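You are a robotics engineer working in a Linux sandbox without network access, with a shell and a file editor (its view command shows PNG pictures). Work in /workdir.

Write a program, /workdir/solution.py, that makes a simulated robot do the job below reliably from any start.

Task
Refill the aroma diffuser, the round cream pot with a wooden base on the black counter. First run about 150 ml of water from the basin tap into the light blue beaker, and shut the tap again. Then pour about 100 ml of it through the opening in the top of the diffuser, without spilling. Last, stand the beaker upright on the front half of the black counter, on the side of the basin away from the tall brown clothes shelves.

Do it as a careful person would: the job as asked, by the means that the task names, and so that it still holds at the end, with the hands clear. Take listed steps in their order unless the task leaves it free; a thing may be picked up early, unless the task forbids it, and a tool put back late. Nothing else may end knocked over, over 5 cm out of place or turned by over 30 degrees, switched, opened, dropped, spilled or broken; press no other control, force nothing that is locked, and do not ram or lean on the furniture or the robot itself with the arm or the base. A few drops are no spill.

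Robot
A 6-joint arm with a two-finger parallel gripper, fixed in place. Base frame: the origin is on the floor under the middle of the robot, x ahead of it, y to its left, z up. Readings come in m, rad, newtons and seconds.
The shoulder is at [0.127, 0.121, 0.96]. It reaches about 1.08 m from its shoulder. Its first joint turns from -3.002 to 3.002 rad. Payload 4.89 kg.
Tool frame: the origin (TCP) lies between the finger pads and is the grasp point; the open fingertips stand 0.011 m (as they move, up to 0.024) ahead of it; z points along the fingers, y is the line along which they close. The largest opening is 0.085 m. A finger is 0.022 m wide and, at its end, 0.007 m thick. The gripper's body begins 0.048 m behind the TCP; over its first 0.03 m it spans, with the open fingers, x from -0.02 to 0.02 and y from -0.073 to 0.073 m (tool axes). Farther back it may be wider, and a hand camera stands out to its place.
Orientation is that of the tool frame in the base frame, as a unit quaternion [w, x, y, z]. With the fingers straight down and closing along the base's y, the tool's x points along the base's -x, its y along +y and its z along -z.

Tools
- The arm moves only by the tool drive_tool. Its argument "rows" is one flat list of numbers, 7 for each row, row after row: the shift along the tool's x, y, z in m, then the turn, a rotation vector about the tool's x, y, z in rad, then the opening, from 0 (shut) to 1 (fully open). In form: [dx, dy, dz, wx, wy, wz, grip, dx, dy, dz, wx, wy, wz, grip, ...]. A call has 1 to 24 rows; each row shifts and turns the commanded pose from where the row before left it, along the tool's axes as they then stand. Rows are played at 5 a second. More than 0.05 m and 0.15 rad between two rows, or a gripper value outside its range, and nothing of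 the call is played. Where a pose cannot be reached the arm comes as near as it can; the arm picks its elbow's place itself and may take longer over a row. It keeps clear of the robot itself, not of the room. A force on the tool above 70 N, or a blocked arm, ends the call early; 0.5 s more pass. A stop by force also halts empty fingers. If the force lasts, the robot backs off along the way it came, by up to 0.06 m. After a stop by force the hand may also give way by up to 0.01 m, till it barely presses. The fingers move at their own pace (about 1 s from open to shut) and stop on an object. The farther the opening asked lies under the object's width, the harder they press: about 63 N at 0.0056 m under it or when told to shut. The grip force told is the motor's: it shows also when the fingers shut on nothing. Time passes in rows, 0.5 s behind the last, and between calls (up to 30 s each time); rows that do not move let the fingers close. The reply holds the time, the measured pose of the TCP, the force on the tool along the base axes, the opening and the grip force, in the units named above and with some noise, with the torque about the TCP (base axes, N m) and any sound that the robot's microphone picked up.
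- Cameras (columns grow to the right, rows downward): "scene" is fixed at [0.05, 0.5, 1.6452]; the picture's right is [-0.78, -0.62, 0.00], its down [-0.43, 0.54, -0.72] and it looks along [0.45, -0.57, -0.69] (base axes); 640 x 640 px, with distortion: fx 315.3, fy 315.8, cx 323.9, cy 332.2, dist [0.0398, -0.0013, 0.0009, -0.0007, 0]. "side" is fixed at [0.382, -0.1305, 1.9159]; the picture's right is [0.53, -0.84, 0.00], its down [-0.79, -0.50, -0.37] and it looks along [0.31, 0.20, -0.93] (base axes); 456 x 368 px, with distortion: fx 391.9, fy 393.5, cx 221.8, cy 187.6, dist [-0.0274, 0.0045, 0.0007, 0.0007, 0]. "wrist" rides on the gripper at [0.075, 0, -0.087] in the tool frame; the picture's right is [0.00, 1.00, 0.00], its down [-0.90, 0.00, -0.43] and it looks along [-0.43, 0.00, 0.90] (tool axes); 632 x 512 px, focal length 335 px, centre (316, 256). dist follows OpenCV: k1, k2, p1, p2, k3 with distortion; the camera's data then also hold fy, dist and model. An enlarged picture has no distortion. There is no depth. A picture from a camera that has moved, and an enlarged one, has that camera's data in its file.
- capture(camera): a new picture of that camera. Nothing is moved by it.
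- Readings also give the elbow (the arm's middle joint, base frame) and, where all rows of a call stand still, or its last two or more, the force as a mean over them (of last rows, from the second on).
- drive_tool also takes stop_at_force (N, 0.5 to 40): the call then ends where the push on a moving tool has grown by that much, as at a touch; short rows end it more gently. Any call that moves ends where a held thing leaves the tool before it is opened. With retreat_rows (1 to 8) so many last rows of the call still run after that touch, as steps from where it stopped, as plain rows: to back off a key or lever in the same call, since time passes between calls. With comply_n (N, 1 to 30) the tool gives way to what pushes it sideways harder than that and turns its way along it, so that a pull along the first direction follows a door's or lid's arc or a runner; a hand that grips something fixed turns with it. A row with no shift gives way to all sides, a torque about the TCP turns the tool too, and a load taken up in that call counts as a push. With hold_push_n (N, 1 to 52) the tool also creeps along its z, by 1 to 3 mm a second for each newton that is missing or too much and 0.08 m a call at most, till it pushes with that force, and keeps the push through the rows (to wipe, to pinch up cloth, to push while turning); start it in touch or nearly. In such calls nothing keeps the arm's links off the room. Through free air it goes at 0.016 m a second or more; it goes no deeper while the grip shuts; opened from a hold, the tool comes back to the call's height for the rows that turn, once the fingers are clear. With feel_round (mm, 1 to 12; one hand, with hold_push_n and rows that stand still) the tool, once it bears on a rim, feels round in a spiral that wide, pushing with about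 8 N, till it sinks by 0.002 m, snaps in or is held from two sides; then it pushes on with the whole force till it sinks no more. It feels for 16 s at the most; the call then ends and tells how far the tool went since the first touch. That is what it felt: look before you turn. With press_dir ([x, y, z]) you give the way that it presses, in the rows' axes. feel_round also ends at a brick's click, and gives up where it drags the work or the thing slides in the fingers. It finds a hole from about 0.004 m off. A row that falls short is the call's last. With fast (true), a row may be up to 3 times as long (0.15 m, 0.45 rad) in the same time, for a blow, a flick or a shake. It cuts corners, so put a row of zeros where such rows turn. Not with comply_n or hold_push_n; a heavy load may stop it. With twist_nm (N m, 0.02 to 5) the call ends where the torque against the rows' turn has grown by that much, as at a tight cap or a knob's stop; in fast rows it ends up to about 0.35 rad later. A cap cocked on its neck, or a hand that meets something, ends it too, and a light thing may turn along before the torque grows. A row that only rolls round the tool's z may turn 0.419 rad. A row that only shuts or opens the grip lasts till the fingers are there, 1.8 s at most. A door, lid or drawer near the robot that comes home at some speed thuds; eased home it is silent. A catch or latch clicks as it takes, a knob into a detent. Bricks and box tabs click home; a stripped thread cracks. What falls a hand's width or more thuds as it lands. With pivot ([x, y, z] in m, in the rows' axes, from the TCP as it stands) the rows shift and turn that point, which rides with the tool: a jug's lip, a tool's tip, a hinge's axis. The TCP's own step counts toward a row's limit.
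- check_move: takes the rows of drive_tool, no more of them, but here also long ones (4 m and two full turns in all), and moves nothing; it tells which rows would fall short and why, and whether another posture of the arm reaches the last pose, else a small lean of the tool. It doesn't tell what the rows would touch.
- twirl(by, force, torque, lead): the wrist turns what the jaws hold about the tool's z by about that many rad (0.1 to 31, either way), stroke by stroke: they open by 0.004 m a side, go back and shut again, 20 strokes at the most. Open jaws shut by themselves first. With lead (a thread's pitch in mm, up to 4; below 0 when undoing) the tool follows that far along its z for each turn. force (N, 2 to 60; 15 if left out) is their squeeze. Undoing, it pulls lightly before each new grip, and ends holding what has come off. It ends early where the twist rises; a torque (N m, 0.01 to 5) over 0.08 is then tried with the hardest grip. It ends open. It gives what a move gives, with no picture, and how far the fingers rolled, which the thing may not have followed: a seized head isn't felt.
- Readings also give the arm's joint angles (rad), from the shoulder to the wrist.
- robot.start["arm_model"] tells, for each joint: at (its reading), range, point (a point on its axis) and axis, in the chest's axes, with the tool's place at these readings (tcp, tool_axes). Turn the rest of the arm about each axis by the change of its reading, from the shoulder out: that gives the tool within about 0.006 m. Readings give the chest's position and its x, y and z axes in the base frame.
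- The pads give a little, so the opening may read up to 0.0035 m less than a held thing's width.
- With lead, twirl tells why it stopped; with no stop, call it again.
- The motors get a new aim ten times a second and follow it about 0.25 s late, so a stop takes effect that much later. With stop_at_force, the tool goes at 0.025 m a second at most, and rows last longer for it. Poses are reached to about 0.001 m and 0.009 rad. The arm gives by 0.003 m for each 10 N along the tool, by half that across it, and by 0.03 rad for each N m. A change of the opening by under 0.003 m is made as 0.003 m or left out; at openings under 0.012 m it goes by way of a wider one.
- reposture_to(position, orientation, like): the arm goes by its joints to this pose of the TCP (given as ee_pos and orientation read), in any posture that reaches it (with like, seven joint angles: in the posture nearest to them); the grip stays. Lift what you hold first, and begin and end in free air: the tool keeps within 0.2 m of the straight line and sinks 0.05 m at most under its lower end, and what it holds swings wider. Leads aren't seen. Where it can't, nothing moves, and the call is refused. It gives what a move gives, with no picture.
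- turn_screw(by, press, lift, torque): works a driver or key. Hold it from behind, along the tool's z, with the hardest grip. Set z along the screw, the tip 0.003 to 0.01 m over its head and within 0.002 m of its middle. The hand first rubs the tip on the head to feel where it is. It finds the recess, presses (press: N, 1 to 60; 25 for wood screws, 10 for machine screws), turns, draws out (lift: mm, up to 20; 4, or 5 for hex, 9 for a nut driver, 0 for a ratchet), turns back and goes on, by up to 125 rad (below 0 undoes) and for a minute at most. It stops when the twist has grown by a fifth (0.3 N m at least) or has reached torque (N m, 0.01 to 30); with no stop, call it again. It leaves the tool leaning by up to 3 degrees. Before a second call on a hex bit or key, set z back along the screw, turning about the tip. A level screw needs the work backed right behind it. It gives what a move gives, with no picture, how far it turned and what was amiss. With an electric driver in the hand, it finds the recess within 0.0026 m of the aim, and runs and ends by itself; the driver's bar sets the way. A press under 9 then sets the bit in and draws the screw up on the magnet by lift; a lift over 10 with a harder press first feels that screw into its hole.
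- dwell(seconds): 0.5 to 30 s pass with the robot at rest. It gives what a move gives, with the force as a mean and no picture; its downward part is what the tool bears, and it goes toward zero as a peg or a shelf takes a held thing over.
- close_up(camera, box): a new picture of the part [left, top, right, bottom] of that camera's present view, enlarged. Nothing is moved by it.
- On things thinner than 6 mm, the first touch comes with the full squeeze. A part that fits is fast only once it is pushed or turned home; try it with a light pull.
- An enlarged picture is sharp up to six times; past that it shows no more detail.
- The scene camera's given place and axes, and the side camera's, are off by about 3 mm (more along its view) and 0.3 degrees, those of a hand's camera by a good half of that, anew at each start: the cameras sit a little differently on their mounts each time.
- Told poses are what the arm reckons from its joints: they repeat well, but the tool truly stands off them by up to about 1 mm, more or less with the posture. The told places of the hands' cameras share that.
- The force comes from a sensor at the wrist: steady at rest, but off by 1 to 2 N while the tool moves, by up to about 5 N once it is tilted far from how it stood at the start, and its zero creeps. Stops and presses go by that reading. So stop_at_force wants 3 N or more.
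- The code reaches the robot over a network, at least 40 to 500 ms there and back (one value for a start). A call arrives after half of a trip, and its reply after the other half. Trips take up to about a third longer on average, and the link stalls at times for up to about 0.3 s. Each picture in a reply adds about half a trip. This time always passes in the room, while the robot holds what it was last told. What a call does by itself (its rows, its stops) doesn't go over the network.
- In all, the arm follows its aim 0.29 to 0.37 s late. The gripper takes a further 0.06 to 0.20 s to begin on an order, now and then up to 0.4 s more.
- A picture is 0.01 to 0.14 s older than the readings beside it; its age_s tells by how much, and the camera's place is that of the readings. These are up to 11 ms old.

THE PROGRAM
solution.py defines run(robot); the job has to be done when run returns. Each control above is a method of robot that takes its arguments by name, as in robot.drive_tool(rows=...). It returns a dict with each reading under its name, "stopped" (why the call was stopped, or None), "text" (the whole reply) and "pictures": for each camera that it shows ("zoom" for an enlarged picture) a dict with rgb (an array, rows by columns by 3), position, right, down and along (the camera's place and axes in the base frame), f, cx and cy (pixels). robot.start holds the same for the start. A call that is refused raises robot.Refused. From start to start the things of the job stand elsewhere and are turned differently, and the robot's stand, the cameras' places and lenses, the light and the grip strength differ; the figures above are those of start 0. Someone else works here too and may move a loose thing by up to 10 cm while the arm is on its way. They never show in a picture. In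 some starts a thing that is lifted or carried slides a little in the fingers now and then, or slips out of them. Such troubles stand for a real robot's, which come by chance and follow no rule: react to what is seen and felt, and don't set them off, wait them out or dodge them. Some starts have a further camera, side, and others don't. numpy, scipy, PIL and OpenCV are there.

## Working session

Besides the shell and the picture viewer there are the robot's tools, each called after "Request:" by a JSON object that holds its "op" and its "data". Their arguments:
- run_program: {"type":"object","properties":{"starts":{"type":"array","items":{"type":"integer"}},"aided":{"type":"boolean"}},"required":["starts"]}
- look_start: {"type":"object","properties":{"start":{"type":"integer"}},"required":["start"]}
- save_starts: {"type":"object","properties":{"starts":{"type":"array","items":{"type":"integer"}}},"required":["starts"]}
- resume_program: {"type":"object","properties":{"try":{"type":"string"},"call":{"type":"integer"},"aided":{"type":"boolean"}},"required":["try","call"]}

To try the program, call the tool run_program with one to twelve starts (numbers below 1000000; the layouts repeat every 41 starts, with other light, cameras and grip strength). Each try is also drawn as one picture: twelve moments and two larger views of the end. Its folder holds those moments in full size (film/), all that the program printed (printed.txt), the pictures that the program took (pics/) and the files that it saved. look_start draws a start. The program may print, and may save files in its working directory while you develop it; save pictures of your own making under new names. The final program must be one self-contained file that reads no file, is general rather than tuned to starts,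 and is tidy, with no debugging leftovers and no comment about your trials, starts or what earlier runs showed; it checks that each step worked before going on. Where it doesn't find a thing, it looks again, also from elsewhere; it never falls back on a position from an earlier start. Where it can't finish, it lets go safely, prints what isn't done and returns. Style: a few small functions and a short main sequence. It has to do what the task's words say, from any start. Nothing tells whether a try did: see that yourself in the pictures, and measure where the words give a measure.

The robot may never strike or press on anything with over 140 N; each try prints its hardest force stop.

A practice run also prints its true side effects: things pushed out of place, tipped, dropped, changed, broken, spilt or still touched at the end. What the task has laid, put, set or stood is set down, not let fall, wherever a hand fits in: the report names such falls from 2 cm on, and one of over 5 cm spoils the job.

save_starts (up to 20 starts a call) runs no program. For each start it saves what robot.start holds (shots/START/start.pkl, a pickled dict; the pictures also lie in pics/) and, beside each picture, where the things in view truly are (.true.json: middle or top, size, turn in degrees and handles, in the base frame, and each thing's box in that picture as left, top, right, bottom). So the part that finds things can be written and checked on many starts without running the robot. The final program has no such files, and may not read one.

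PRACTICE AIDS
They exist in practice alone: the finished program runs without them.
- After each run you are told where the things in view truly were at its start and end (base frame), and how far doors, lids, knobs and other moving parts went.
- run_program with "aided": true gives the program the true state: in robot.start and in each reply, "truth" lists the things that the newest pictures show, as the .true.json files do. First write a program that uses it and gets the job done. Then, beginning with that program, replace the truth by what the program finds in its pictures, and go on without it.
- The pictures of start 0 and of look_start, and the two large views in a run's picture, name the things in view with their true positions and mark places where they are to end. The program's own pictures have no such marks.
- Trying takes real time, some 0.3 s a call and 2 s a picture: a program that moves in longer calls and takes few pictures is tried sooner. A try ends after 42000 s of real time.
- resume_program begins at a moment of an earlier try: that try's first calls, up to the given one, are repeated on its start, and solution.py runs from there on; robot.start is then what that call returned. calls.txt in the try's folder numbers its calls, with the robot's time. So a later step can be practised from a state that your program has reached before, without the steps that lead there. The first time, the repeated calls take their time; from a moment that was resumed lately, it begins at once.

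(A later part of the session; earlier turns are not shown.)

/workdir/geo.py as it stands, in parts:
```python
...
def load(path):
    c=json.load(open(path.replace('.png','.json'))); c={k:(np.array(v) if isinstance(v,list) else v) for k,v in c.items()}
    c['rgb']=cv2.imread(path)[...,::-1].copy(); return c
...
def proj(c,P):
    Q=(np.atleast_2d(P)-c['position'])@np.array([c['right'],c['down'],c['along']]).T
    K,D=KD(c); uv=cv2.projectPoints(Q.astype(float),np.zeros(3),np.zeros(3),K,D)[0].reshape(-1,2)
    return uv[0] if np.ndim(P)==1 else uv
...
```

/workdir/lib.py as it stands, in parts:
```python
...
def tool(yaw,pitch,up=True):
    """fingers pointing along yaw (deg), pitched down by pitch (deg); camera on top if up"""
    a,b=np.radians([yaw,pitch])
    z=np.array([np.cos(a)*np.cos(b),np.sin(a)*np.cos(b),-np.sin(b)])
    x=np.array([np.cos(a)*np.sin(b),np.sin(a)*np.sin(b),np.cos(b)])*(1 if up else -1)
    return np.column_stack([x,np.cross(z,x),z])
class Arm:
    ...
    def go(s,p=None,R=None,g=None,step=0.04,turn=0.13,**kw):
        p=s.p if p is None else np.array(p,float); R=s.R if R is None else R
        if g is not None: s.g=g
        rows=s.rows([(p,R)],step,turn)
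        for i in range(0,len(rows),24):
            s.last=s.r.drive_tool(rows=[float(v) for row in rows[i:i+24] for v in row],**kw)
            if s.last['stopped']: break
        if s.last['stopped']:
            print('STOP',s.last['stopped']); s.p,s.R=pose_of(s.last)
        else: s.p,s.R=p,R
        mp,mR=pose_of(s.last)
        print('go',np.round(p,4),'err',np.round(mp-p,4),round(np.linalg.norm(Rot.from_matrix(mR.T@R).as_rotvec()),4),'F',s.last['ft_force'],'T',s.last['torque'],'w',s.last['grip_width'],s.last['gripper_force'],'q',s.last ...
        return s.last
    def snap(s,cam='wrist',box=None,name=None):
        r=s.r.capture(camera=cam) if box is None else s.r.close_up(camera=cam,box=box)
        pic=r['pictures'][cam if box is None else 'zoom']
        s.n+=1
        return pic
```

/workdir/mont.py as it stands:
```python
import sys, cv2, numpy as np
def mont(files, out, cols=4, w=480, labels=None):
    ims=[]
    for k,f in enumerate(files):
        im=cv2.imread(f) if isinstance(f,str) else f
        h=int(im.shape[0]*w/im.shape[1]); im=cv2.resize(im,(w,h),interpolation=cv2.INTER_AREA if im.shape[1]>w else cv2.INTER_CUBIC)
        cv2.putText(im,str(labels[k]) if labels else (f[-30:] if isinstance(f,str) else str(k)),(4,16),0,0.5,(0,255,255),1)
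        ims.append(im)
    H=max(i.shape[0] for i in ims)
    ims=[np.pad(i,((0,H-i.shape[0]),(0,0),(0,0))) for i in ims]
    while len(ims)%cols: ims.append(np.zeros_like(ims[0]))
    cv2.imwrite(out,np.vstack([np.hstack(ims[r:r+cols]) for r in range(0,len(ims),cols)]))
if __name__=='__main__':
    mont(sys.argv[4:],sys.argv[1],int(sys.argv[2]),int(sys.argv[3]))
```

```bash
cd /workdir; grep -v '^go' runs/008_start2/printed.txt | sed -e "s/'size': \[[^]]*\], //g; s/'name': //g; s/'moves.*'pivot': \[[^]]*\], //; s/'foot_top_z': \[[^]]*\]//g; s/'centre': //g" | cut -c1-300;  python3 mont.py view/a.png 5 400 $(ls runs/008_start2/pics/*.png | tail -n +4 | head -25)
```

```text
TRUTH open {'water beaker', [0.569, 0.224, 0.955], 'yaw': 56.0, 'tilt': 0, } {'aroma diffuser', [0.75, 0.147, 0.96], 'yaw': 76.0, 'tilt': 0, } {'basin tap lever', [0.882, -0.212, 1.006], 'handles': [[0.822, -0.212, 1.032]], 'now': 4.9, 'shut_open': [0.0, 26.0]}
WEIGH before [-1.36, -0.76, 0.1] 31.0 
WEIGH before [-1.34, -0.7, 0.08] 32.8 
WEIGH before [-1.35, -0.71, 0.08] 34.5 
IN 36.2
WEIGH fill [-2.51, -0.95, -0.71] 38.0 
WEIGH fill [-2.5, -0.92, -0.87] 39.9 
WEIGH fill [-2.51, -0.93, -1.0] 41.7 
WEIGH fill [-2.52, -0.95, -1.16] 43.4 
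TRUTH filling {'water beaker', [0.772, -0.211, 0.874], 'yaw': 56.0, 'tilt': 0, } {'aroma diffuser', [0.75, 0.147, 0.96], 'yaw': 76.0, 'tilt': 0, } {'basin tap lever', [0.882, -0.212, 1.006], 'handles': [[0.822, -0.212, 1.032]], 'now': 4.9, 'shut_open': [0.0, 26.0]}
WEIGH fill [-2.52, -0.97, -1.35] 45.6 
WEIGH fill [-2.5, -0.97, -1.47] 47.3 
WEIGH fill [-2.51, -0.99, -1.69] 49.1 
OUT 50.8
WEIGH after [-1.52, -0.6, -1.83] 52.6 
WEIGH after [-1.58, -0.64, -1.82] 54.3 
TRUTH filled {'water beaker', [0.702, -0.211, 0.874], 'yaw': 56.0, 'tilt': 0, } {'aroma diffuser', [0.75, 0.147, 0.96], 'yaw': 76.0, 'tilt': 0, } {'basin tap lever', [0.882, -0.212, 1.006], 'handles': [[0.822, -0.212, 1.032]], 'now': 4.9, 'shut_open': [0.0, 26.0]}
STOP stopped in row 5: the force on the tool changed by as much as was asked; the commanded pose now lies on the row's line, as far along as the tool got
TRUTH stood {'water beaker', [0.51, 0.03, 0.955], 'yaw': 56.0, 'tilt': 0, } {'aroma diffuser', [0.75, 0.147, 0.96], 'yaw': 76.0, 'tilt': 0, } None
TRUTH shut {'water beaker', [0.51, 0.03, 0.955], 'yaw': 56.0, 'tilt': 0, } {'aroma diffuser', [0.75, 0.147, 0.96], 'yaw': 76.0, 'tilt': 0, } {'basin tap lever', [0.881, -0.212, 1.004], 'handles': [[0.819, -0.212, 1.024]], 'now': 0.0, 'shut_open': [0.0, 26.0]}
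TRUTH top {'water beaker', [0.51, 0.03, 0.955], 'yaw': 56.0, 'tilt': 0, } {'aroma diffuser', [0.75, 0.147, 0.96], 'yaw': 76.0, 'tilt': 0, } {'basin tap lever', [0.881, -0.212, 1.004], 'handles': [[0.819, -0.212, 1.024]], 'now': 0.0, 'shut_open': [0.0, 26.0]}
TRUTH top {'water beaker', [0.51, 0.03, 0.955], 'yaw': 56.0, 'tilt': 0, } {'aroma diffuser', [0.75, 0.147, 0.96], 'yaw': 76.0, 'tilt': 0, } None
STOP stopped in row 7: the arm was blocked; the commanded pose is now the measured one
TRUTH top {'water beaker', [0.51, 0.03, 0.955], 'yaw': 56.0, 'tilt': 0, } {'aroma diffuser', [0.75, 0.147, 0.96], 'yaw': 76.0, 'tilt': 0, } {'basin tap lever', [0.881, -0.212, 1.004], 'handles': [[0.819, -0.212, 1.024]], 'now': 0.0, 'shut_open': [0.0, 26.0]}
TRUTH pre {'water beaker', [0.51, 0.03, 0.955], 'yaw': 56.0, 'tilt': 0, } {'aroma diffuser', [0.75, 0.147, 0.96], 'yaw': 76.0, 'tilt': 0, } None
TRUTH held {'water beaker', [0.51, 0.03, 0.955], 'yaw': 56.0, 'tilt': 0, } {'aroma diffuser', [0.75, 0.147, 0.96], 'yaw': 76.0, 'tilt': 0, } {'basin tap lever', [0.881, -0.212, 1.004], 'handles': [[0.819, -0.212, 1.024]], 'now': 0.0, 'shut_open': [0.0, 26.0]}
TRUTH over {'water beaker', [0.716, 0.181, 1.095], 'yaw': 40.0, 'tilt': 0, } {'aroma diffuser', [0.75, 0.147, 0.96], 'yaw': 76.0, 'tilt': 0, } {'basin tap lever', [0.881, -0.212, 1.004], 'handles': [[0.819, -0.212, 1.024]], 'now': 0.0, 'shut_open': [0.0, 26.0]}
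WEIGH tilt 40 [-1.0, -1.03, -1.81] 115.4 stops so far: 1
WEIGH tilt 40 [-1.0, -1.04, -1.86] 117.2 stops so far: 1
WEIGH tilt 40 [-0.99, -1.07, -1.87] 119.0 stops so far: 1
TRUTH 40 {'water beaker', [0.695, 0.202, 1.067], 'yaw': 41.0, 'tilt': 40, } {'aroma diffuser', [0.75, 0.147, 0.96], 'yaw': 76.0, 'tilt': 0, } {'basin tap lever', [0.881, -0.212, 1.004], 'handles': [[0.819, -0.212, 1.024]], 'now': 0.0, 'shut_open': [0.0, 26.0]}
WEIGH tilt 45 [-0.99, -1.18, -2.15] 122.7 stops so far: 1
WEIGH tilt 45 [-1.02, -1.18, -2.15] 124.4 stops so far: 1
WEIGH tilt 45 [-1.04, -1.16, -2.16] 126.2 stops so far: 1
TRUTH 45 {'water beaker', [0.695, 0.203, 1.062], 'yaw': 42.0, 'tilt': 45, } {'aroma diffuser', [0.75, 0.147, 0.96], 'yaw': 76.0, 'tilt': 0, } {'basin tap lever', [0.881, -0.212, 1.004], 'handles': [[0.819, -0.212, 1.024]], 'now': 0.0, 'shut_open': [0.0, 26.0]}
WEIGH tilt 50 [-0.57, -1.07, -1.74] 129.8 stops so far: 1
WEIGH tilt 50 [-0.53, -1.07, -1.73] 131.6 stops so far: 1
WEIGH tilt 50 [-0.56, -1.1, -1.78] 133.3 stops so far: 1
TRUTH 50 {'water beaker', [0.693, 0.203, 1.058], 'yaw': 42.0, 'tilt': 50, } {'aroma diffuser', [0.75, 0.147, 0.96], 'yaw': 76.0, 'tilt': 0, } {'basin tap lever', [0.881, -0.212, 1.004], 'handles': [[0.819, -0.212, 1.024]], 'now': 0.0, 'shut_open': [0.0, 26.0]}
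WEIGH tilt 55 [-0.36, -0.9, -2.49] 137.0 stops so far: 1
WEIGH tilt 55 [-0.38, -0.95, -2.49] 138.7 stops so far: 1
WEIGH tilt 55 [-0.36, -0.93, -2.5] 140.5 stops so far: 1
TRUTH 55 {'water beaker', [0.693, 0.204, 1.063], 'yaw': 42.0, 'tilt': 55, } {'aroma diffuser', [0.75, 0.147, 0.96], 'yaw': 76.0, 'tilt': 0, } {'basin tap lever', [0.881, -0.212, 1.004], 'handles': [[0.819, -0.212, 1.024]], 'now': 0.0, 'shut_open': [0.0, 26.0]}
WEIGH tilt 60 [-0.38, -0.54, -2.52] 144.2 stops so far: 1
WEIGH tilt 60 [-0.37, -0.52, -2.47] 145.9 stops so far: 1
WEIGH tilt 60 [-0.38, -0.51, -2.43] 147.6 stops so far: 1
TRUTH 60 {'water beaker', [0.693, 0.204, 1.066], 'yaw': 42.0, 'tilt': 60, } {'aroma diffuser', [0.75, 0.147, 0.96], 'yaw': 76.0, 'tilt': 0, } {'basin tap lever', [0.881, -0.212, 1.004], 'handles': [[0.819, -0.212, 1.024]], 'now': 0.0, 'shut_open': [0.0, 26.0]}
WEIGH tilt 65 [0.34, -0.8, -2.3] 151.3 stops so far: 1
WEIGH tilt 65 [0.36, -0.78, -2.24] 153.1 stops so far: 1
WEIGH tilt 65 [0.33, -0.78, -2.16] 154.8 stops so far: 1
TRUTH 65 {'water beaker', [0.693, 0.204, 1.07], 'yaw': 43.0, 'tilt': 65, } {'aroma diffuser', [0.75, 0.147, 0.96], 'yaw': 76.0, 'tilt': 0, } {'basin tap lever', [0.881, -0.212, 1.004], 'handles': [[0.819, -0.212, 1.024]], 'now': 0.0, 'shut_open': [0.0, 26.0]}
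WEIGH tilt 70 [0.44, -0.93, -3.02] 158.5 stops so far: 1
WEIGH tilt 70 [0.44, -0.86, -2.91] 160.2 stops so far: 1
WEIGH tilt 70 [0.42, -0.89, -2.94] 162.0 stops so far: 1
TRUTH 70 {'water beaker', [0.694, 0.203, 1.074], 'yaw': 43.0, 'tilt': 69, } {'aroma diffuser', [0.75, 0.147, 0.96], 'yaw': 76.0, 'tilt': 0, } {'basin tap lever', [0.881, -0.212, 1.004], 'handles': [[0.819, -0.212, 1.024]], 'now': 0.0, 'shut_open': [0.0, 26.0]}
WEIGH tilt 75 [0.74, 0.19, -2.0] 165.7 stops so far: 1
WEIGH tilt 75 [0.7, 0.19, -1.96] 167.4 stops so far: 1
WEIGH tilt 75 [0.71, 0.16, -1.94] 169.2 stops so far: 1
TRUTH 75 {'water beaker', [0.695, 0.202, 1.078], 'yaw': 43.0, 'tilt': 75, } {'aroma diffuser', [0.75, 0.147, 0.96], 'yaw': 76.0, 'tilt': 0, } {'basin tap lever', [0.881, -0.212, 1.004], 'handles': [[0.819, -0.212, 1.024]], 'now': 0.0, 'shut_open': [0.0, 26.0]}
WEIGH tilt 80 [1.18, -0.46, -1.88] 172.8 stops so far: 1
WEIGH tilt 80 [1.17, -0.47, -1.83] 174.6 stops so far: 1
WEIGH tilt 80 [1.16, -0.44, -1.8] 176.3 stops so far: 1
TRUTH 80 {'water beaker', [0.696, 0.201, 1.084], 'yaw': 44.0, 'tilt': 79, } {'aroma diffuser', [0.75, 0.147, 0.96], 'yaw': 76.0, 'tilt': 0, } {'basin tap lever', [0.881, -0.212, 1.004], 'handles': [[0.819, -0.212, 1.024]], 'now': 0.0, 'shut_open': [0.0, 26.0]}
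WEIGH tilt 85 [0.28, -0.72, -1.92] 180.0 stops so far: 1
WEIGH tilt 85 [0.28, -0.72, -1.9] 181.8 stops so far: 1
WEIGH tilt 85 [0.29, -0.7, -1.88] 183.5 stops so far: 1
TRUTH 85 {'water beaker', [0.697, 0.199, 1.089], 'yaw': 44.0, 'tilt': 84, } {'aroma diffuser', [0.75, 0.147, 0.96], 'yaw': 76.0, 'tilt': 0, } {'basin tap lever', [0.881, -0.212, 1.004], 'handles': [[0.819, -0.212, 1.024]], 'now': 0.0, 'shut_open': [0.0, 26.0]}
STOP stopped in row 5: the force on the tool changed by as much as was asked; the commanded pose now lies on the row's line, as far along as the tool got
STOP stopped in row 9: the arm was blocked; the commanded pose is now the measured one
TRUTH top {'water beaker', [0.511, 0.029, 0.955], 'yaw': 55.0, 'tilt': 0, } {'aroma diffuser', [0.75, 0.147, 0.96], 'yaw': 76.0, 'tilt': 0, } {'basin tap lever', [0.881, -0.212, 1.004], 'handles': [[0.819, -0.212, 1.024]], 'now': 0.0, 'shut_open': [0.0, 26.0]}
```

View /workdir/view/a.png

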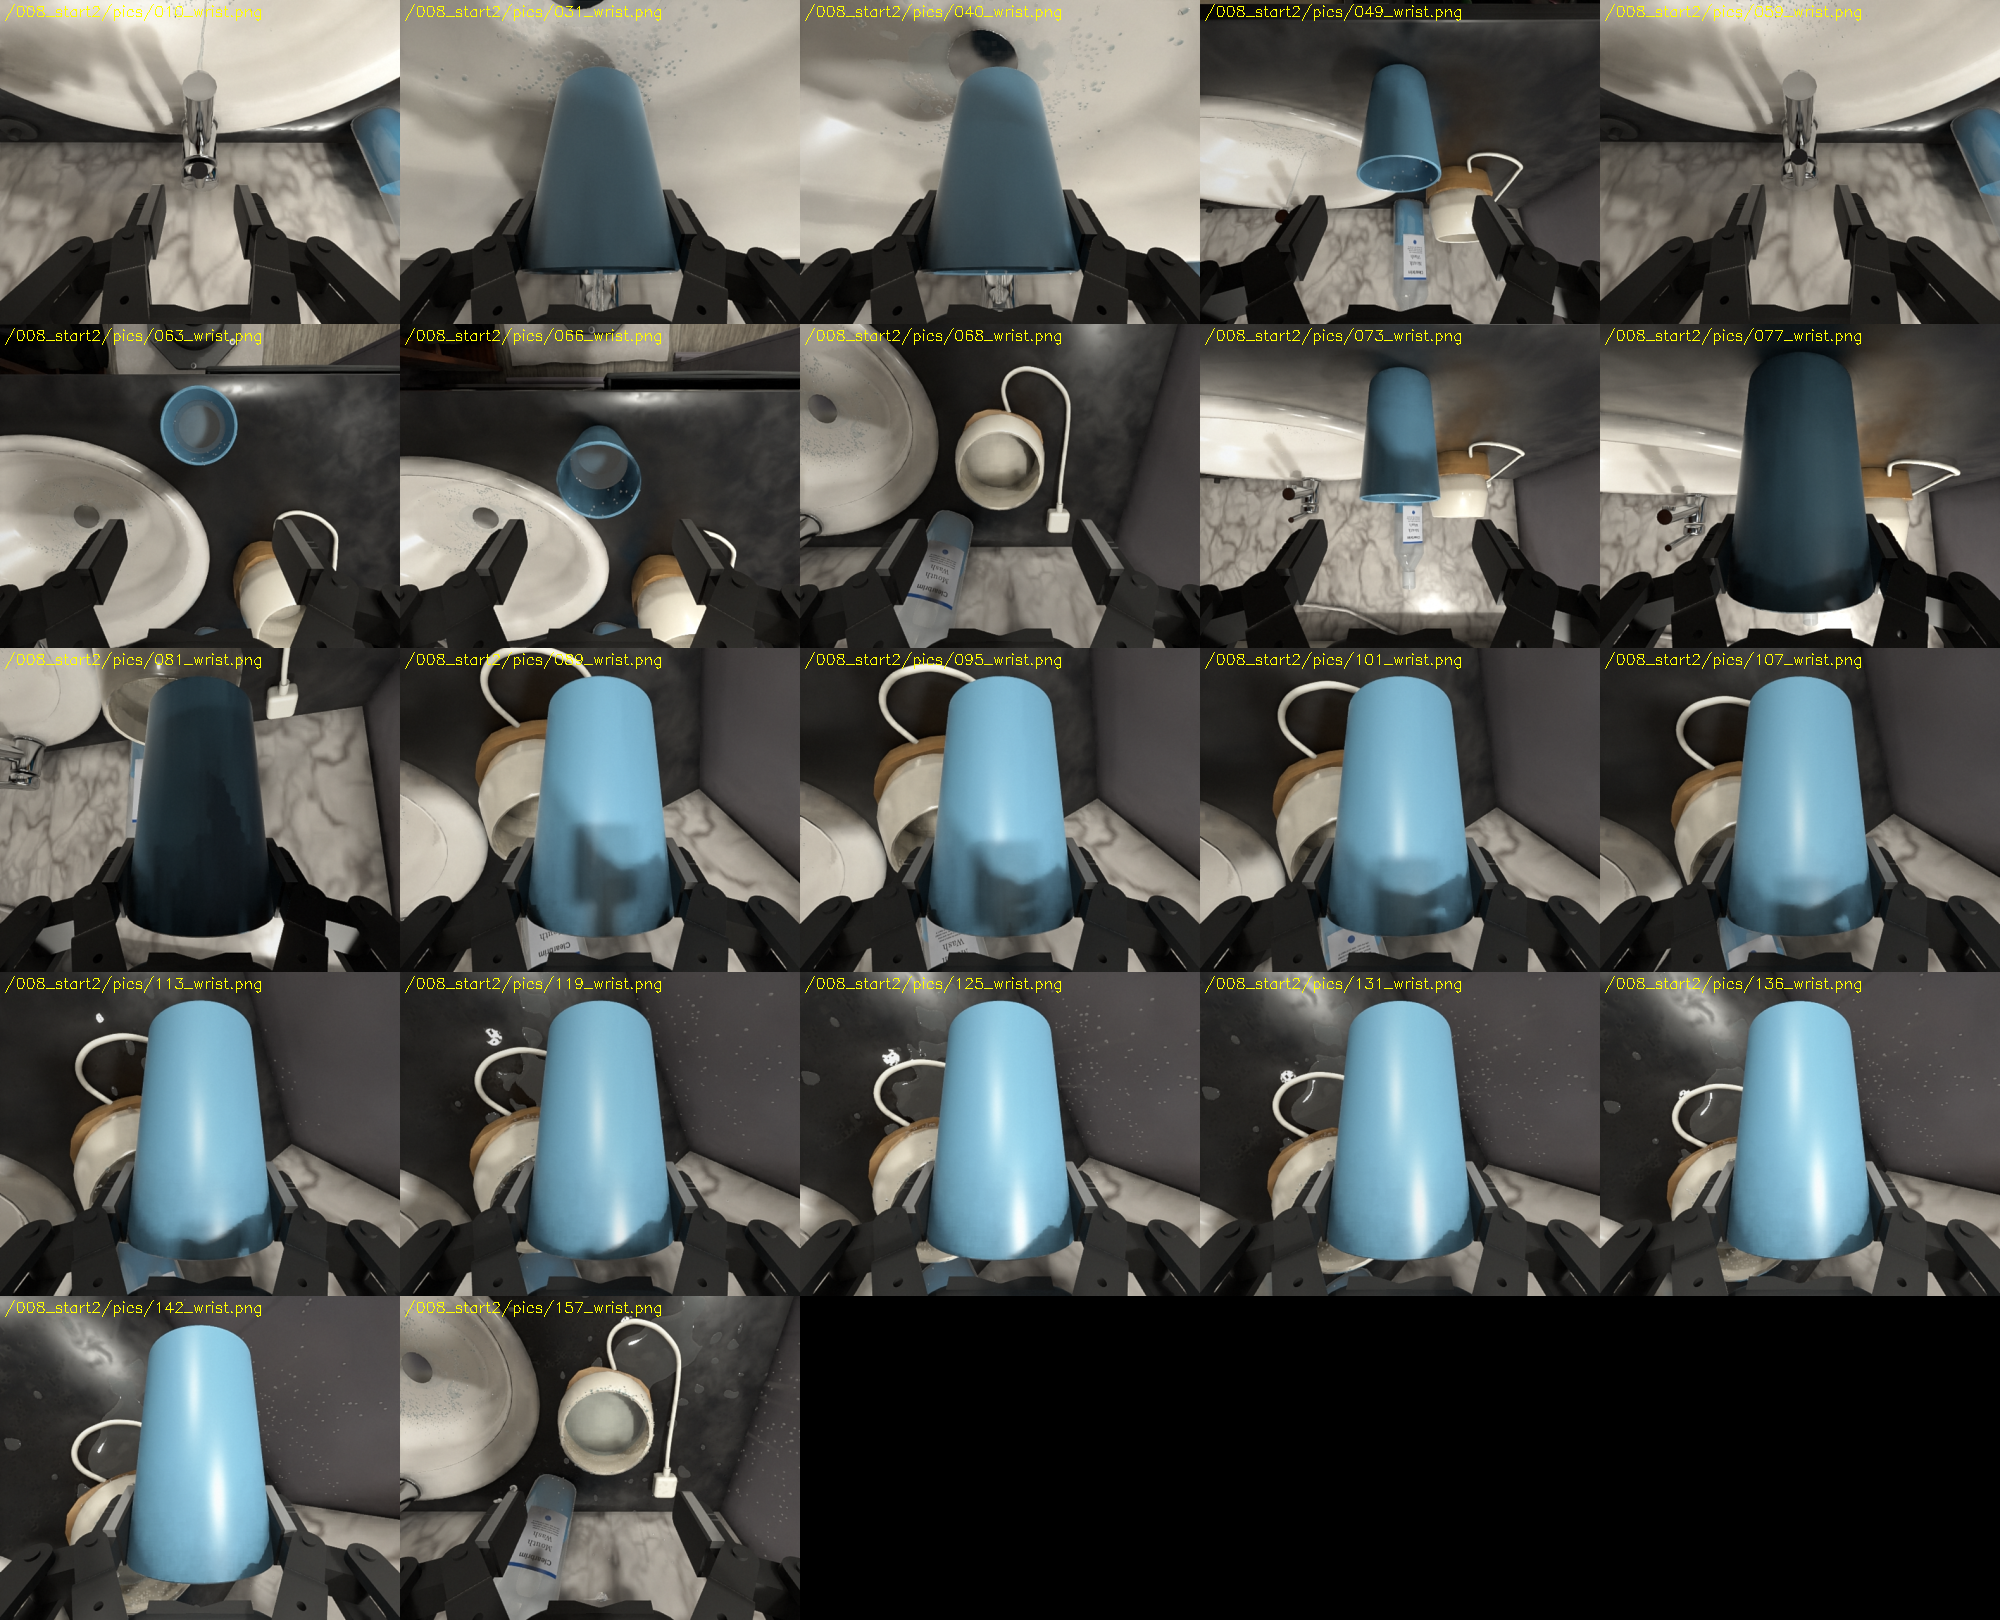

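```bash
cd /workdir; grep -n "^go" runs/008_start2/printed.txt | sed -n '36,62p' | cut -c1-200; cat runs/008_start2/calls.txt | tr '\n' ';' | sed 's/ s / /g; s/drive_tool/d/g; s/capture/c/g; s/dwell/w/g'; ls runs/008_start2/film; d=runs/008_start2/pics; python3 mont.py view/a.png 3 632 $d/063_wrist.png $d/066_wrist.png $d/068_wrist.png $d/113_wrist.png $d/119_wrist.png $d/157_wrist.png
```

```text
60:go [0.4363 0.03   1.0386] err [-0.0008  0.      0.0041] 0.0036 F [-2.4, -1.4, 0.9] T [0.17, -0.11, 0.21] w 0.0847 0.1 q [-0.675, -0.827, 0.0, 2.766, 2.779, 1.033, -0.433] t 96.7 []
62:go [0.51  0.03  0.987] err [-0.0004  0.0001  0.0038] 0.0031 F [-2.9, -0.2, -0.5] T [0.05, -0.31, 0.05] w 0.0851 0.1 q [-0.438, -0.136, 0.0, 2.709, 3.484, 1.215, -0.265] t 99.0 []
63:go [0.51  0.03  0.987] err [-0.0004  0.0003  0.0041] 0.0029 F [-3.7, -0.1, 1.5] T [0.15, -0.16, 0.07] w 0.0699 57.1 q [-0.438, -0.136, 0.0, 2.709, 3.487, 1.215, -0.265] t 100.8 []
65:go [0.51  0.03  1.137] err [-0.0009  0.0002  0.0044] 0.0029 F [-2.8, -0.8, -1.7] T [0.09, -0.23, 0.12] w 0.0699 56.7 q [-0.44, -0.541, 0.0, 2.431, 2.801, 1.215, -0.265] t 103.7 []
66:go [0.7161 0.1809 1.127 ] err [-0.0002  0.0003  0.0038] 0.0032 F [-2.9, -0.5, -1.6] T [0.08, -0.22, 0.16] w 0.0699 56.4 q [0.202, 0.222, 0.0, 1.836, 2.964, 1.944, 0.281] t 106.6 []
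68:go [0.7127 0.1843 1.1146] err [-0.0011 -0.0005  0.0043] 0.0056 F [-1.9, -1.3, -1.1] T [0.17, -0.16, 0.17] w 0.0699 56.5 q [0.143, 0.178, 0.0, 1.777, 2.679, 1.758, 0.403] t 109.3 []
69:go [0.7113 0.1857 1.1031] err [ 0.0001 -0.0003  0.0039] 0.0077 F [-2.1, -1.8, -1.9] T [0.22, -0.3, 0.16] w 0.0699 56.7 q [0.072, 0.182, 0.0, 1.693, 2.426, 1.555, 0.469] t 111.7 []
70:go [0.7116 0.1854 1.0905] err [-0.0002 -0.0003  0.005 ] 0.0013 F [-0.9, -1.1, -1.7] T [0.09, -0.12, 0.05] w 0.0699 56.7 q [0.019, 0.204, 0.0, 1.642, 2.281, 1.412, 0.48] t 113.7 []
75:go [0.712  0.185  1.0842] err [-0.     -0.0004  0.0041] 0.0016 F [-1.0, -1.4, -2.3] T [0.16, -0.16, 0.09] w 0.0699 57.1 q [-0.005, 0.222, 0.0, 1.614, 2.21, 1.344, 0.482] t 120.9 []
80:go [0.7127 0.1843 1.0778] err [-0.0007 -0.0007  0.004 ] 0.0027 F [-0.6, -1.3, -1.7] T [0.13, -0.12, 0.05] w 0.0699 56.8 q [-0.031, 0.241, 0.0, 1.59, 2.14, 1.279, 0.478] t 128.1 []
85:go [0.7136 0.1834 1.0793] err [-0.0004 -0.0003  0.0041] 0.0037 F [-0.6, -1.0, -2.5] T [0.09, -0.11, 0.04] w 0.0699 56.7 q [-0.054, 0.26, 0.0, 1.546, 2.051, 1.215, 0.473] t 135.2 []
90:go [0.7147 0.1823 1.0807] err [ 0.0001 -0.0005  0.004 ] 0.0039 F [-0.3, -0.5, -2.3] T [0.06, -0.08, 0.01] w 0.0699 56.7 q [-0.077, 0.281, 0.0, 1.503, 1.962, 1.155, 0.463] t 142.4 []
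95:go [0.716  0.181  1.0819] err [-0.0006 -0.0008  0.0047] 0.0053 F [0.4, -0.8, -2.4] T [0.11, 0.02, 0.08] w 0.0699 56.5 q [-0.099, 0.305, 0.0, 1.459, 1.868, 1.096, 0.447] t 149.6 []
100:go [0.7175 0.1795 1.083 ] err [-0.0005 -0.0009  0.0043] 0.0052 F [0.4, -0.9, -3.2] T [0.2, 0.04, 0.08] w 0.0699 56.0 q [-0.12, 0.333, 0.0, 1.412, 1.775, 1.042, 0.428] t 156.7 []
105:go [0.7192 0.1778 1.0838] err [-0.0006 -0.0006  0.0048] 0.0077 F [0.5, 0.4, -1.7] T [-0.01, 0.07, 0.05] w 0.0699 55.0 q [-0.14, 0.363, 0.0, 1.365, 1.677, 0.99, 0.407] t 163.9 []
110:go [0.7211 0.1759 1.0865] err [-0.0011 -0.0006  0.0052] 0.0062 F [1.0, -0.6, -2.0] T [0.13, 0.13, 0.1] w 0.0699 54.9 q [-0.159, 0.394, 0.0, 1.312, 1.569, 0.937, 0.377] t 171.1 []
115:go [0.7231 0.1739 1.0889] err [-0.0009 -0.0011  0.0044] 0.0028 F [0.4, -0.5, -2.0] T [0.17, 0.09, 0.05] w 0.0699 53.5 q [-0.176, 0.436, 0.0, 1.25, 1.447, 0.892, 0.333] t 178.3 []
120:go [0.7175 0.1795 1.083 ] err [-0.0006 -0.0009  0.0052] 0.0035 F [0.2, 0.4, -1.5] T [0.02, 0.01, 0.06] w 0.0699 53.1 q [-0.12, 0.335, 0.0, 1.405, 1.761, 1.04, 0.422] t 185.7 []
121:go [0.7127 0.1843 1.0778] err [-0.0013 -0.0005  0.005 ] 0.007 F [-1.1, -0.5, -1.2] T [0.1, -0.17, 0.01] w 0.0699 52.8 q [-0.03, 0.237, 0.0, 1.595, 2.149, 1.281, 0.483] t 187.6 []
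122:go [0.7113 0.1857 1.1031] err [-0.0009 -0.0005  0.0047] 0.0014 F [-1.5, -0.4, -1.6] T [0.06, -0.26, 0.04] w 0.0699 53.3 q [0.07, 0.178, 0.0, 1.695, 2.424, 1.55, 0.464] t 189.6 []
123:go [0.7127 0.1843 1.1146] err [-0.0011 -0.0014  0.0045] 0.0046 F [-3.3, -1.2, -0.8] T [0.15, -0.4, 0.19] w 0.0699 53.1 q [0.143, 0.178, 0.0, 1.775, 2.674, 1.758, 0.396] t 191.3 []
124:go [0.7161 0.1809 1.127 ] err [-0.001  -0.001   0.0047] 0.0034 F [-3.1, -0.7, -0.2] T [0.1, -0.24, 0.19] w 0.0699 52.7 q [0.202, 0.22, 0.0, 1.836, 2.958, 1.95, 0.283] t 193.1 []
125:go [0.51  0.03  1.137] err [-0.0008  0.0001  0.0049] 0.0061 F [-2.4, -1.8, -0.8] T [0.19, -0.21, 0.26] w 0.0699 52.8 q [-0.438, -0.541, 0.0, 2.428, 2.794, 1.216, -0.264] t 195.4 []
126:go [0.51  0.03  0.995] err [-0.0009 -0.0004  0.0051] 0.0061 F [-2.1, -1.0, -0.2] T [0.12, -0.13, 0.16] w 0.0699 52.7 q [-0.44, -0.185, 0.0, 2.695, 3.419, 1.216, -0.265] t 198.0 []
128:go [0.51  0.03  0.977] err [-0.0001 -0.001   0.0144] 0.0045 F [-2.1, -0.1, 0.6] T [0.1, -0.18, 0.07] w 0.0699 52.9 q [-0.442, -0.14, 0.0, 2.705, 3.473, 1.215, -0.265] t 199.8 []
129:go [0.5099 0.029  0.9914] err [0.     0.     0.0001] 0.0028 F [-2.2, -0.4, -0.4] T [0.07, -0.22, 0.07] w 0.0851 0.0 q [-0.442, -0.141, 0.0, 2.705, 3.473, 1.215, -0.265] t 201.4 []
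130:go [0.4363 0.03   1.0386] err [ 0.0217 -0.0002 -0.0147] 0.0 F [-2.4, -1.7, 0.2] T [0.19, -0.16, 0.24] w 0.0851 0.1 q [-0.574, -0.569, 0.0, 2.77, 3.074, 1.11, -0.356] t 202.9 []
1 2.7 d;2 4.6 d;3 6.4 d;4 8.3 d;5 9.9 d;6 11.7 d;7 13.0 d;8 13.3 c;9 15.4 d;10 18.1 d;11 20.3 d;12 22.0 d;13 23.8 d;14 27.1 d;15 29.3 d;16 31.0 w;17 32.8 w;18 34.5 w;19 36.2 d;20 38.0 w;21 39.9 w;22 41.7 w;23 43.4 w;24 43.6 c;25 45.6 w;26 47.3 w;27 49.1 w;28 50.8 d;29 52.6 w;30 54.3 w;31 54.5 c;32 56.8 d;33 59.8 d;34 61.4 d;35 63.1 d;36 64.8 d;37 66.4 d;38 66.7 c;39 69.0 d;40 70.9 d;41 72.7 d;42 74.7 d;43 76.2 d;44 78.2 d;45 79.6 d;46 79.8 c;47 81.9 d;48 84.3 d;49 84.5 c;50 86.0 d;51 86.3 c;52 89.8 d;53 90.0 c;54 92.5 d;55 95.1 d;56 96.7 d;57 96.9 c;58 99.0 d;59 100.8 d;60 101.0 c;61 103.7 d;62 106.6 d;63 106.8 c;64 109.3 d;65 111.7 d;66 113.7 d;67 115.4 w;68 117.2 w;69 119.0 w;70 119.2 c;71 120.9 d;72 122.7 w;73 124.4 w;74 126.2 w;75 126.4 c;76 128.1 d;77 129.8 w;78 131.6 w;79 133.3 w;80 133.6 c;81 135.2 d;82 137.0 w;83 138.7 w;84 140.5 w;85 140.7 c;86 142.4 d;87 144.2 w;88 145.9 w;89 147.6 w;90 147.9 c;91 149.6 d;92 151.3 w;93 153.1 w;94 154.8 w;95 155.1 c;96 156.7 d;97 158.5 w;98 160.2 w;99 162.0 w;100 162.2 c;101 163.9 d;102 165.7 w;103 167.4 w;104 169.2 w;105 169.4 c;106 171.1 d;107 172.8 w;108 174.6 w;109 176.3 w;110 176.6 c;111 178.3 d;112 180.0 w;113 181.8 w;114 183.5 w;115 183.8 c;116 185.7 d;117 187.6 d;118 189.6 d;119 191.3 d;120 193.1 d;121 195.4 d;122 198.0 d;123 199.8 d;124 201.4 d;125 202.9 d;126 204.8 d;127 208.4 d;128 208.7 c;00_0s.png
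01_18s.png
02_29s.png
03_46s.png
04_63s.png
05_80s.png
06_93s.png
07_114s.png
08_135s.png
09_160s.png
10_178s.png
11_209s.png
```

View /workdir/view/a.png

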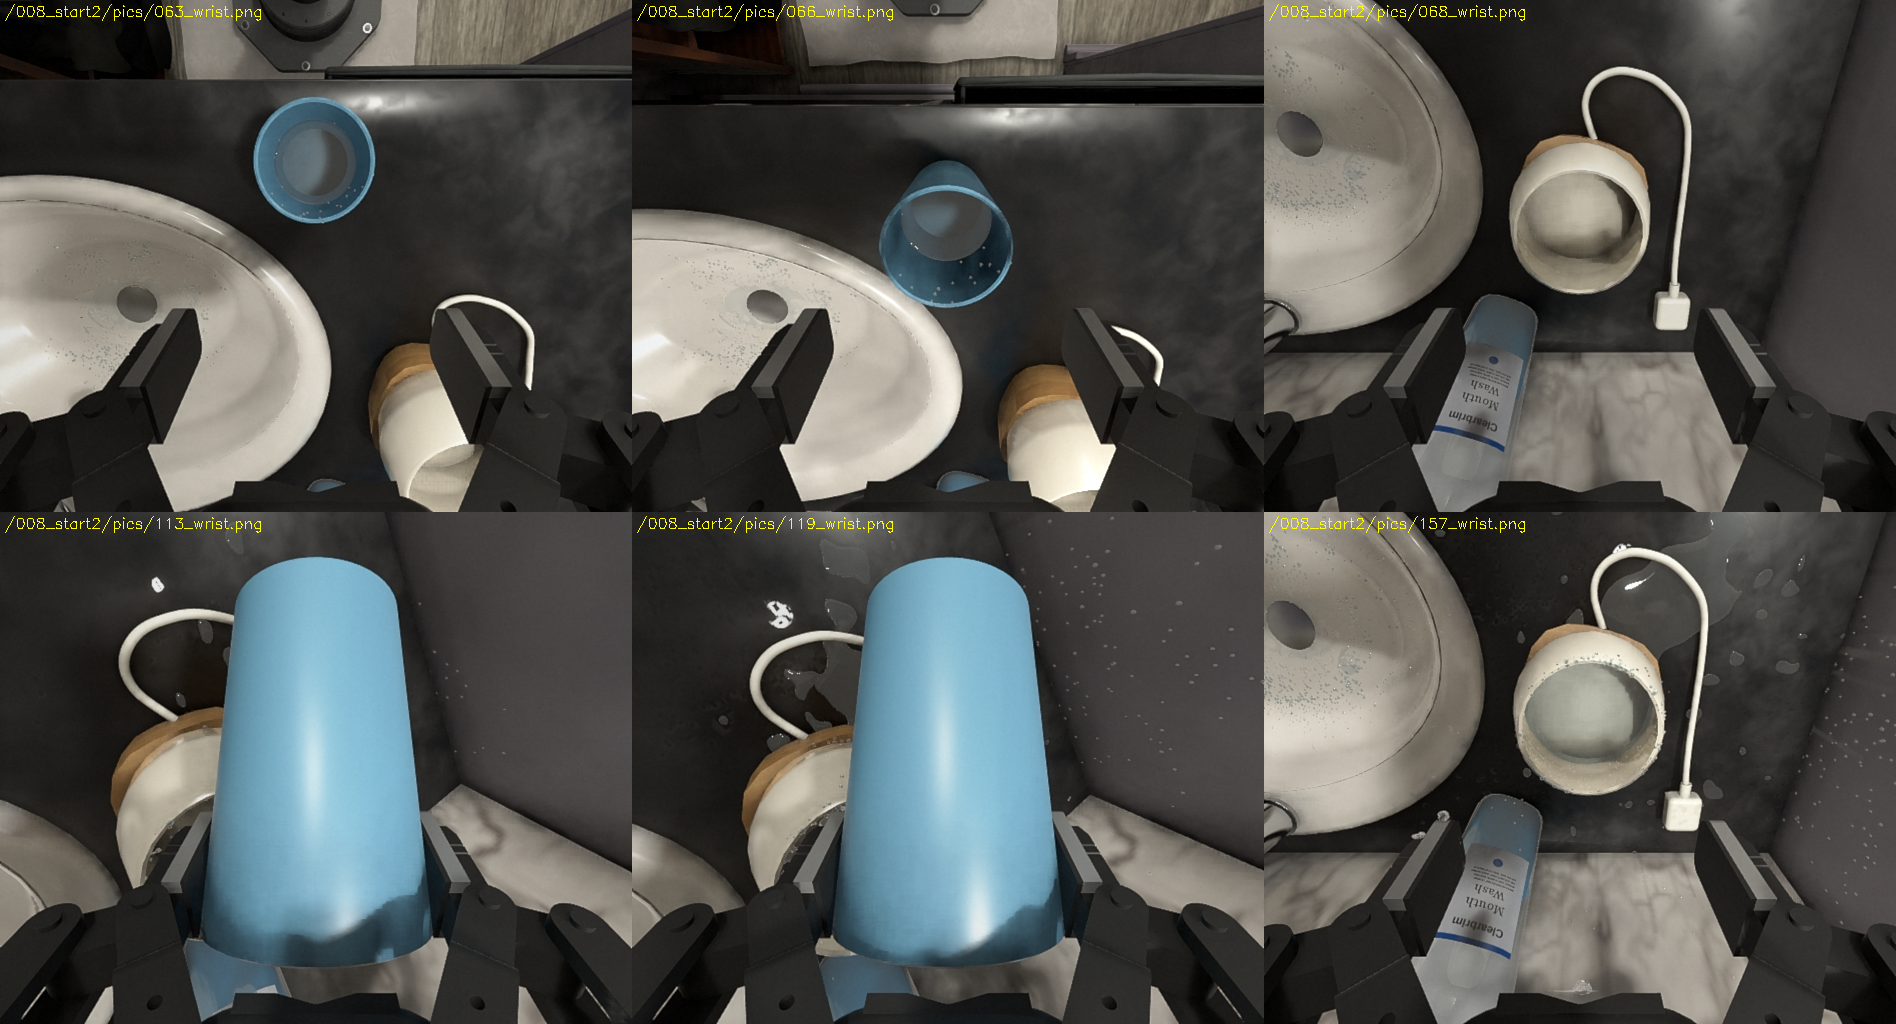

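```bash
cd /workdir; cat > meas.py <<'E'
from geo import *
from mont import mont
d='runs/008_start2/pics/'
def circ(c,im,k,box,C,r,z,col):
    t=np.linspace(0,2*np.pi,48); P=np.stack([C[0]+r*np.cos(t),C[1]+r*np.sin(t),0*t+z],1)
    for u in proj(c,P): cv2.circle(im,(int((u[0]+.5-box[0])*k),int((u[1]+.5-box[1])*k)),1,col,-1)
ims=[]
B=(0.51,0.03);D=(0.75,0.147)
for n,box,k,items in [(63,(240,85,390,235),4,[(B,.036,1.01),(B,.033,1.01),(B,.0295,.955),(B,.0265,.904)]),
   (73,(220,50,460,290),2.5,[(B,.036,1.01),(B,.028,.9)]),
   (49,(200,85,440,325),2.5,[(B,.036,1.01),(B,.028,.9)]),
   (68,(225,120,405,300),3.33,[(D,.045,1.02),(D,.042,1.02),(D,.058,.94)]),
   (73,(350,170,500,320),4,[(D,.045,1.02),(D,.058,.94),(D,.054,.9),(D,.055,.975)]),
   (49,(340,220,510,390),3.53,[(D,.045,1.02),(D,.058,.94),(D,.054,.9),(D,.055,.975)])]:
    c=load(d+f'{n:03d}_wrist.png'); print(n,c['position'],c['f'])
    im=cv2.resize(c['rgb'][box[1]:box[3],box[0]:box[2],::-1],None,fx=k,fy=k,interpolation=cv2.INTER_CUBIC); im=(255*(im/255.)**0.75).astype(np.uint8)
    for j,(C,r,z) in enumerate(items): circ(c,im,k,box,C,r,z,[(0,0,255),(0,255,0),(0,255,255),(255,0,255)][j])
    ims.append(im)
mont(ims,'view/a.png',3,600)
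E
python3 meas.py; cat shots/2/pics/000_scene.json shots/2/pics/000_side.json
```

```text
63 [0.5122 0.033  1.2154] 334.6
73 [0.3216 0.0307 1.03  ] 334.6
49 [0.3465 0.0319 1.0882] 334.6
68 [0.6607 0.148  1.2461] 334.6
73 [0.3216 0.0307 1.03  ] 334.6
49 [0.3465 0.0319 1.0882] 334.6
{"position": [0.05, 0.5, 1.4851], "right": [-0.7165, -0.6975, 0.0], "down": [-0.3804, 0.3908, -0.8382], "along": [0.5847, -0.6006, -0.5454], "f": 301.4, "cx": 323.9, "cy": 332.2, "fy": 301.9, "dist": [0.0398, -0.0013, 0.0009, -0.0007, 0], "model": "radial", "age_s": 0.016}{"position": [0.3971, -0.1458, 1.9274], "right": [0.5712, -0.8208, 0.0], "down": [-0.7748, -0.5391, -0.3303], "along": [0.2711, 0.1887, -0.9439], "f": 396.8, "cx": 221.8, "cy": 187.6, "fy": 398.4, "dist": [-0.0274, 0.0045, 0.0007, 0.0007, 0], "model": "radial", "age_s": 0.033}
```

View /workdir/view/a.png

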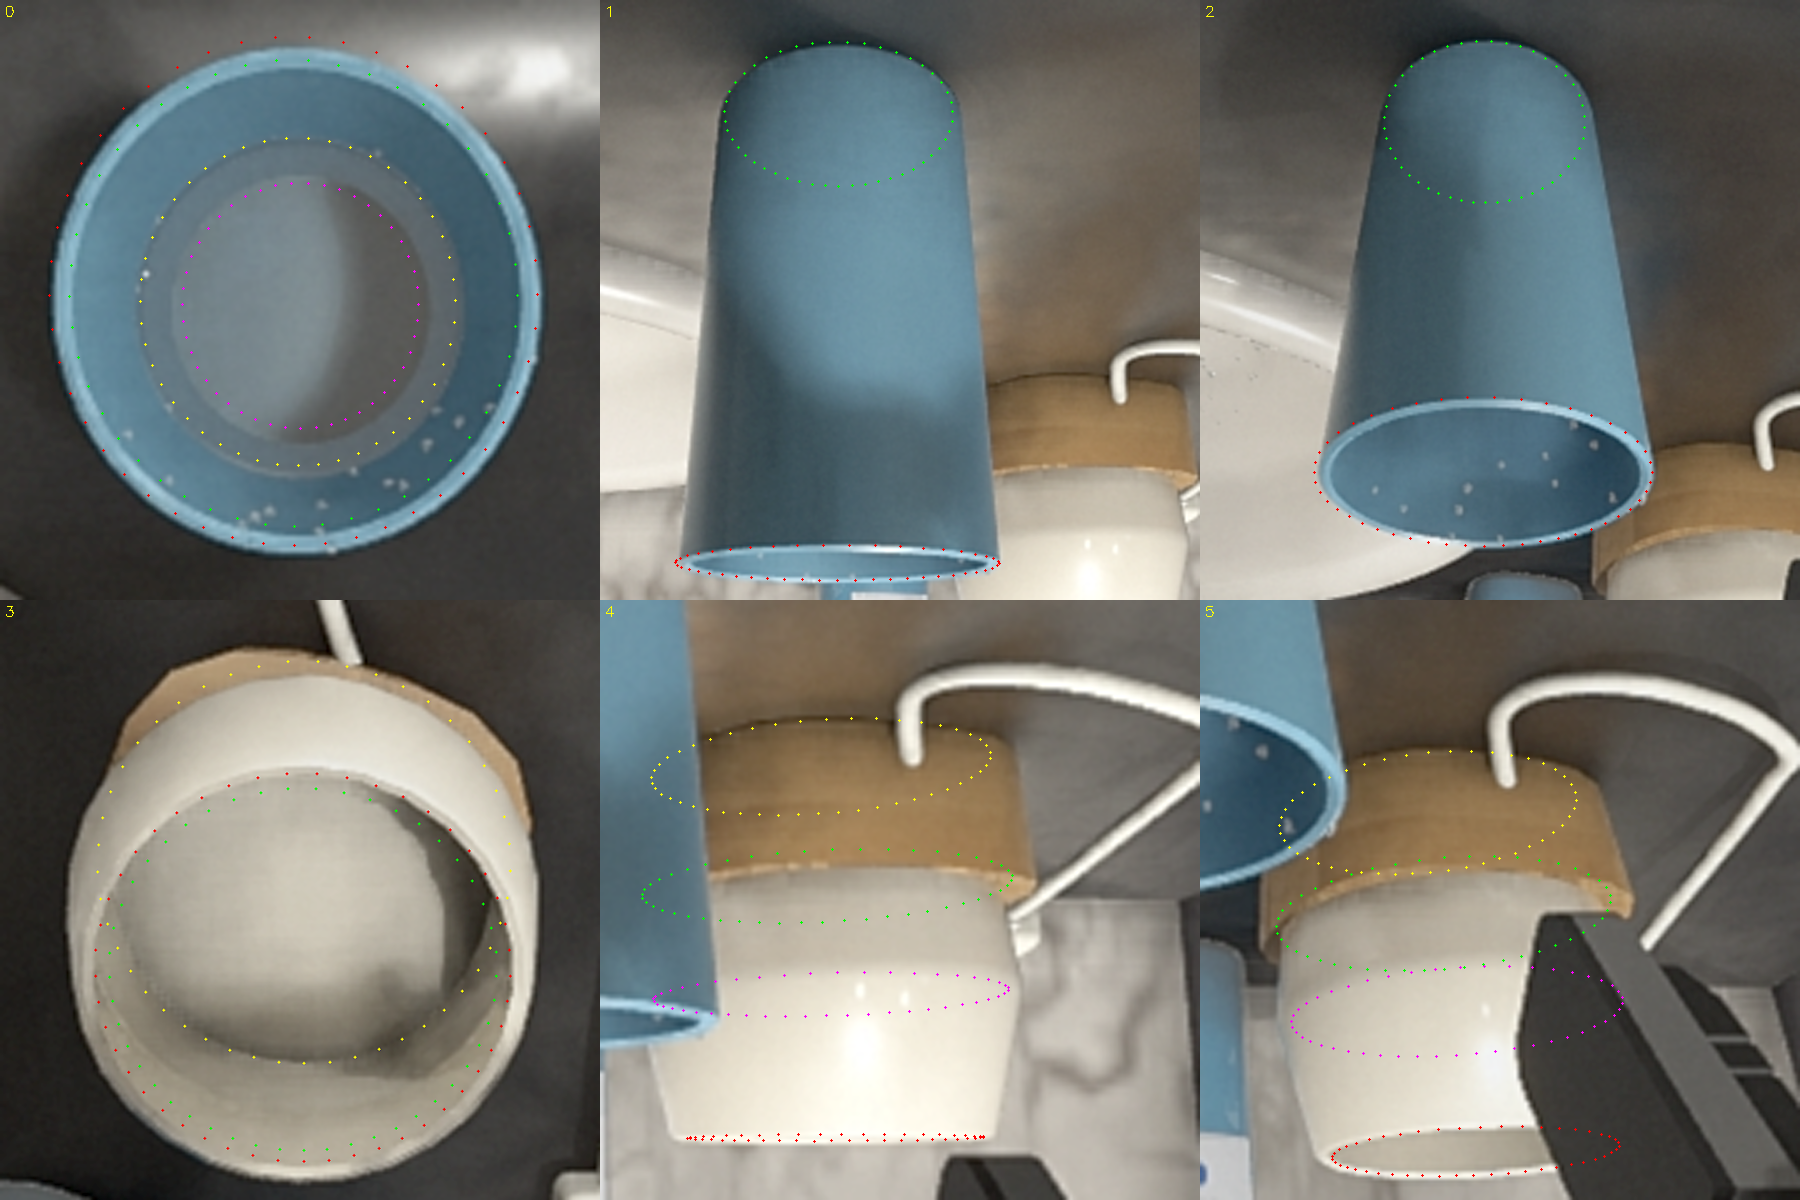

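```bash
cd /workdir; cat > ex6.py <<'E'
UP=np.array([0,0,1.])
def project(c,P):
    q=np.array(P)-c['position']; z=q@c['along']
    return np.array([c['cx']+c['f']*(q@c['right'])/z, c['cy']+c['f']*(q@c['down'])/z])
def run(robot):
    a=Arm(robot); a.g=0.7
    sc=robot.capture(camera='scene')['pictures']['scene']
    L=np.array([0.56,0.20,1.055])
    phi=np.radians(50); f=np.array([np.cos(phi),np.sin(phi),0]); ax=np.cross(UP,f); R0=tool(50-30,35,False)
    def pose(t):
        Q=Rot.from_rotvec(np.radians(t)*ax).as_matrix()
        return L+np.interp(t,[0,40],[0.07,0])*UP+Q@(-0.036*f-0.019*UP),Q@R0
    a.go(*pose(0),step=0.03)
    u,v=project(sc,L-0.04*UP-0.02*f); box=[int(u-55),int(v-55),int(u+55),int(v+55)]
    for t in (20,40,52): a.go(*pose(t),turn=0.06)
    for t in (58,62,66,73):
        a.go(*pose(t),turn=0.06)
        for k in range(3): a.snap('scene',box)
        for k in range(4):
            r=robot.dwell(seconds=0.5); print('W',t,r['mean force'][2],r['clock'])
    for t in (55,30,0): a.go(*pose(t),turn=0.12)
E
cat lib.py ex6.py > solution.py
```

```text
(no output)
```

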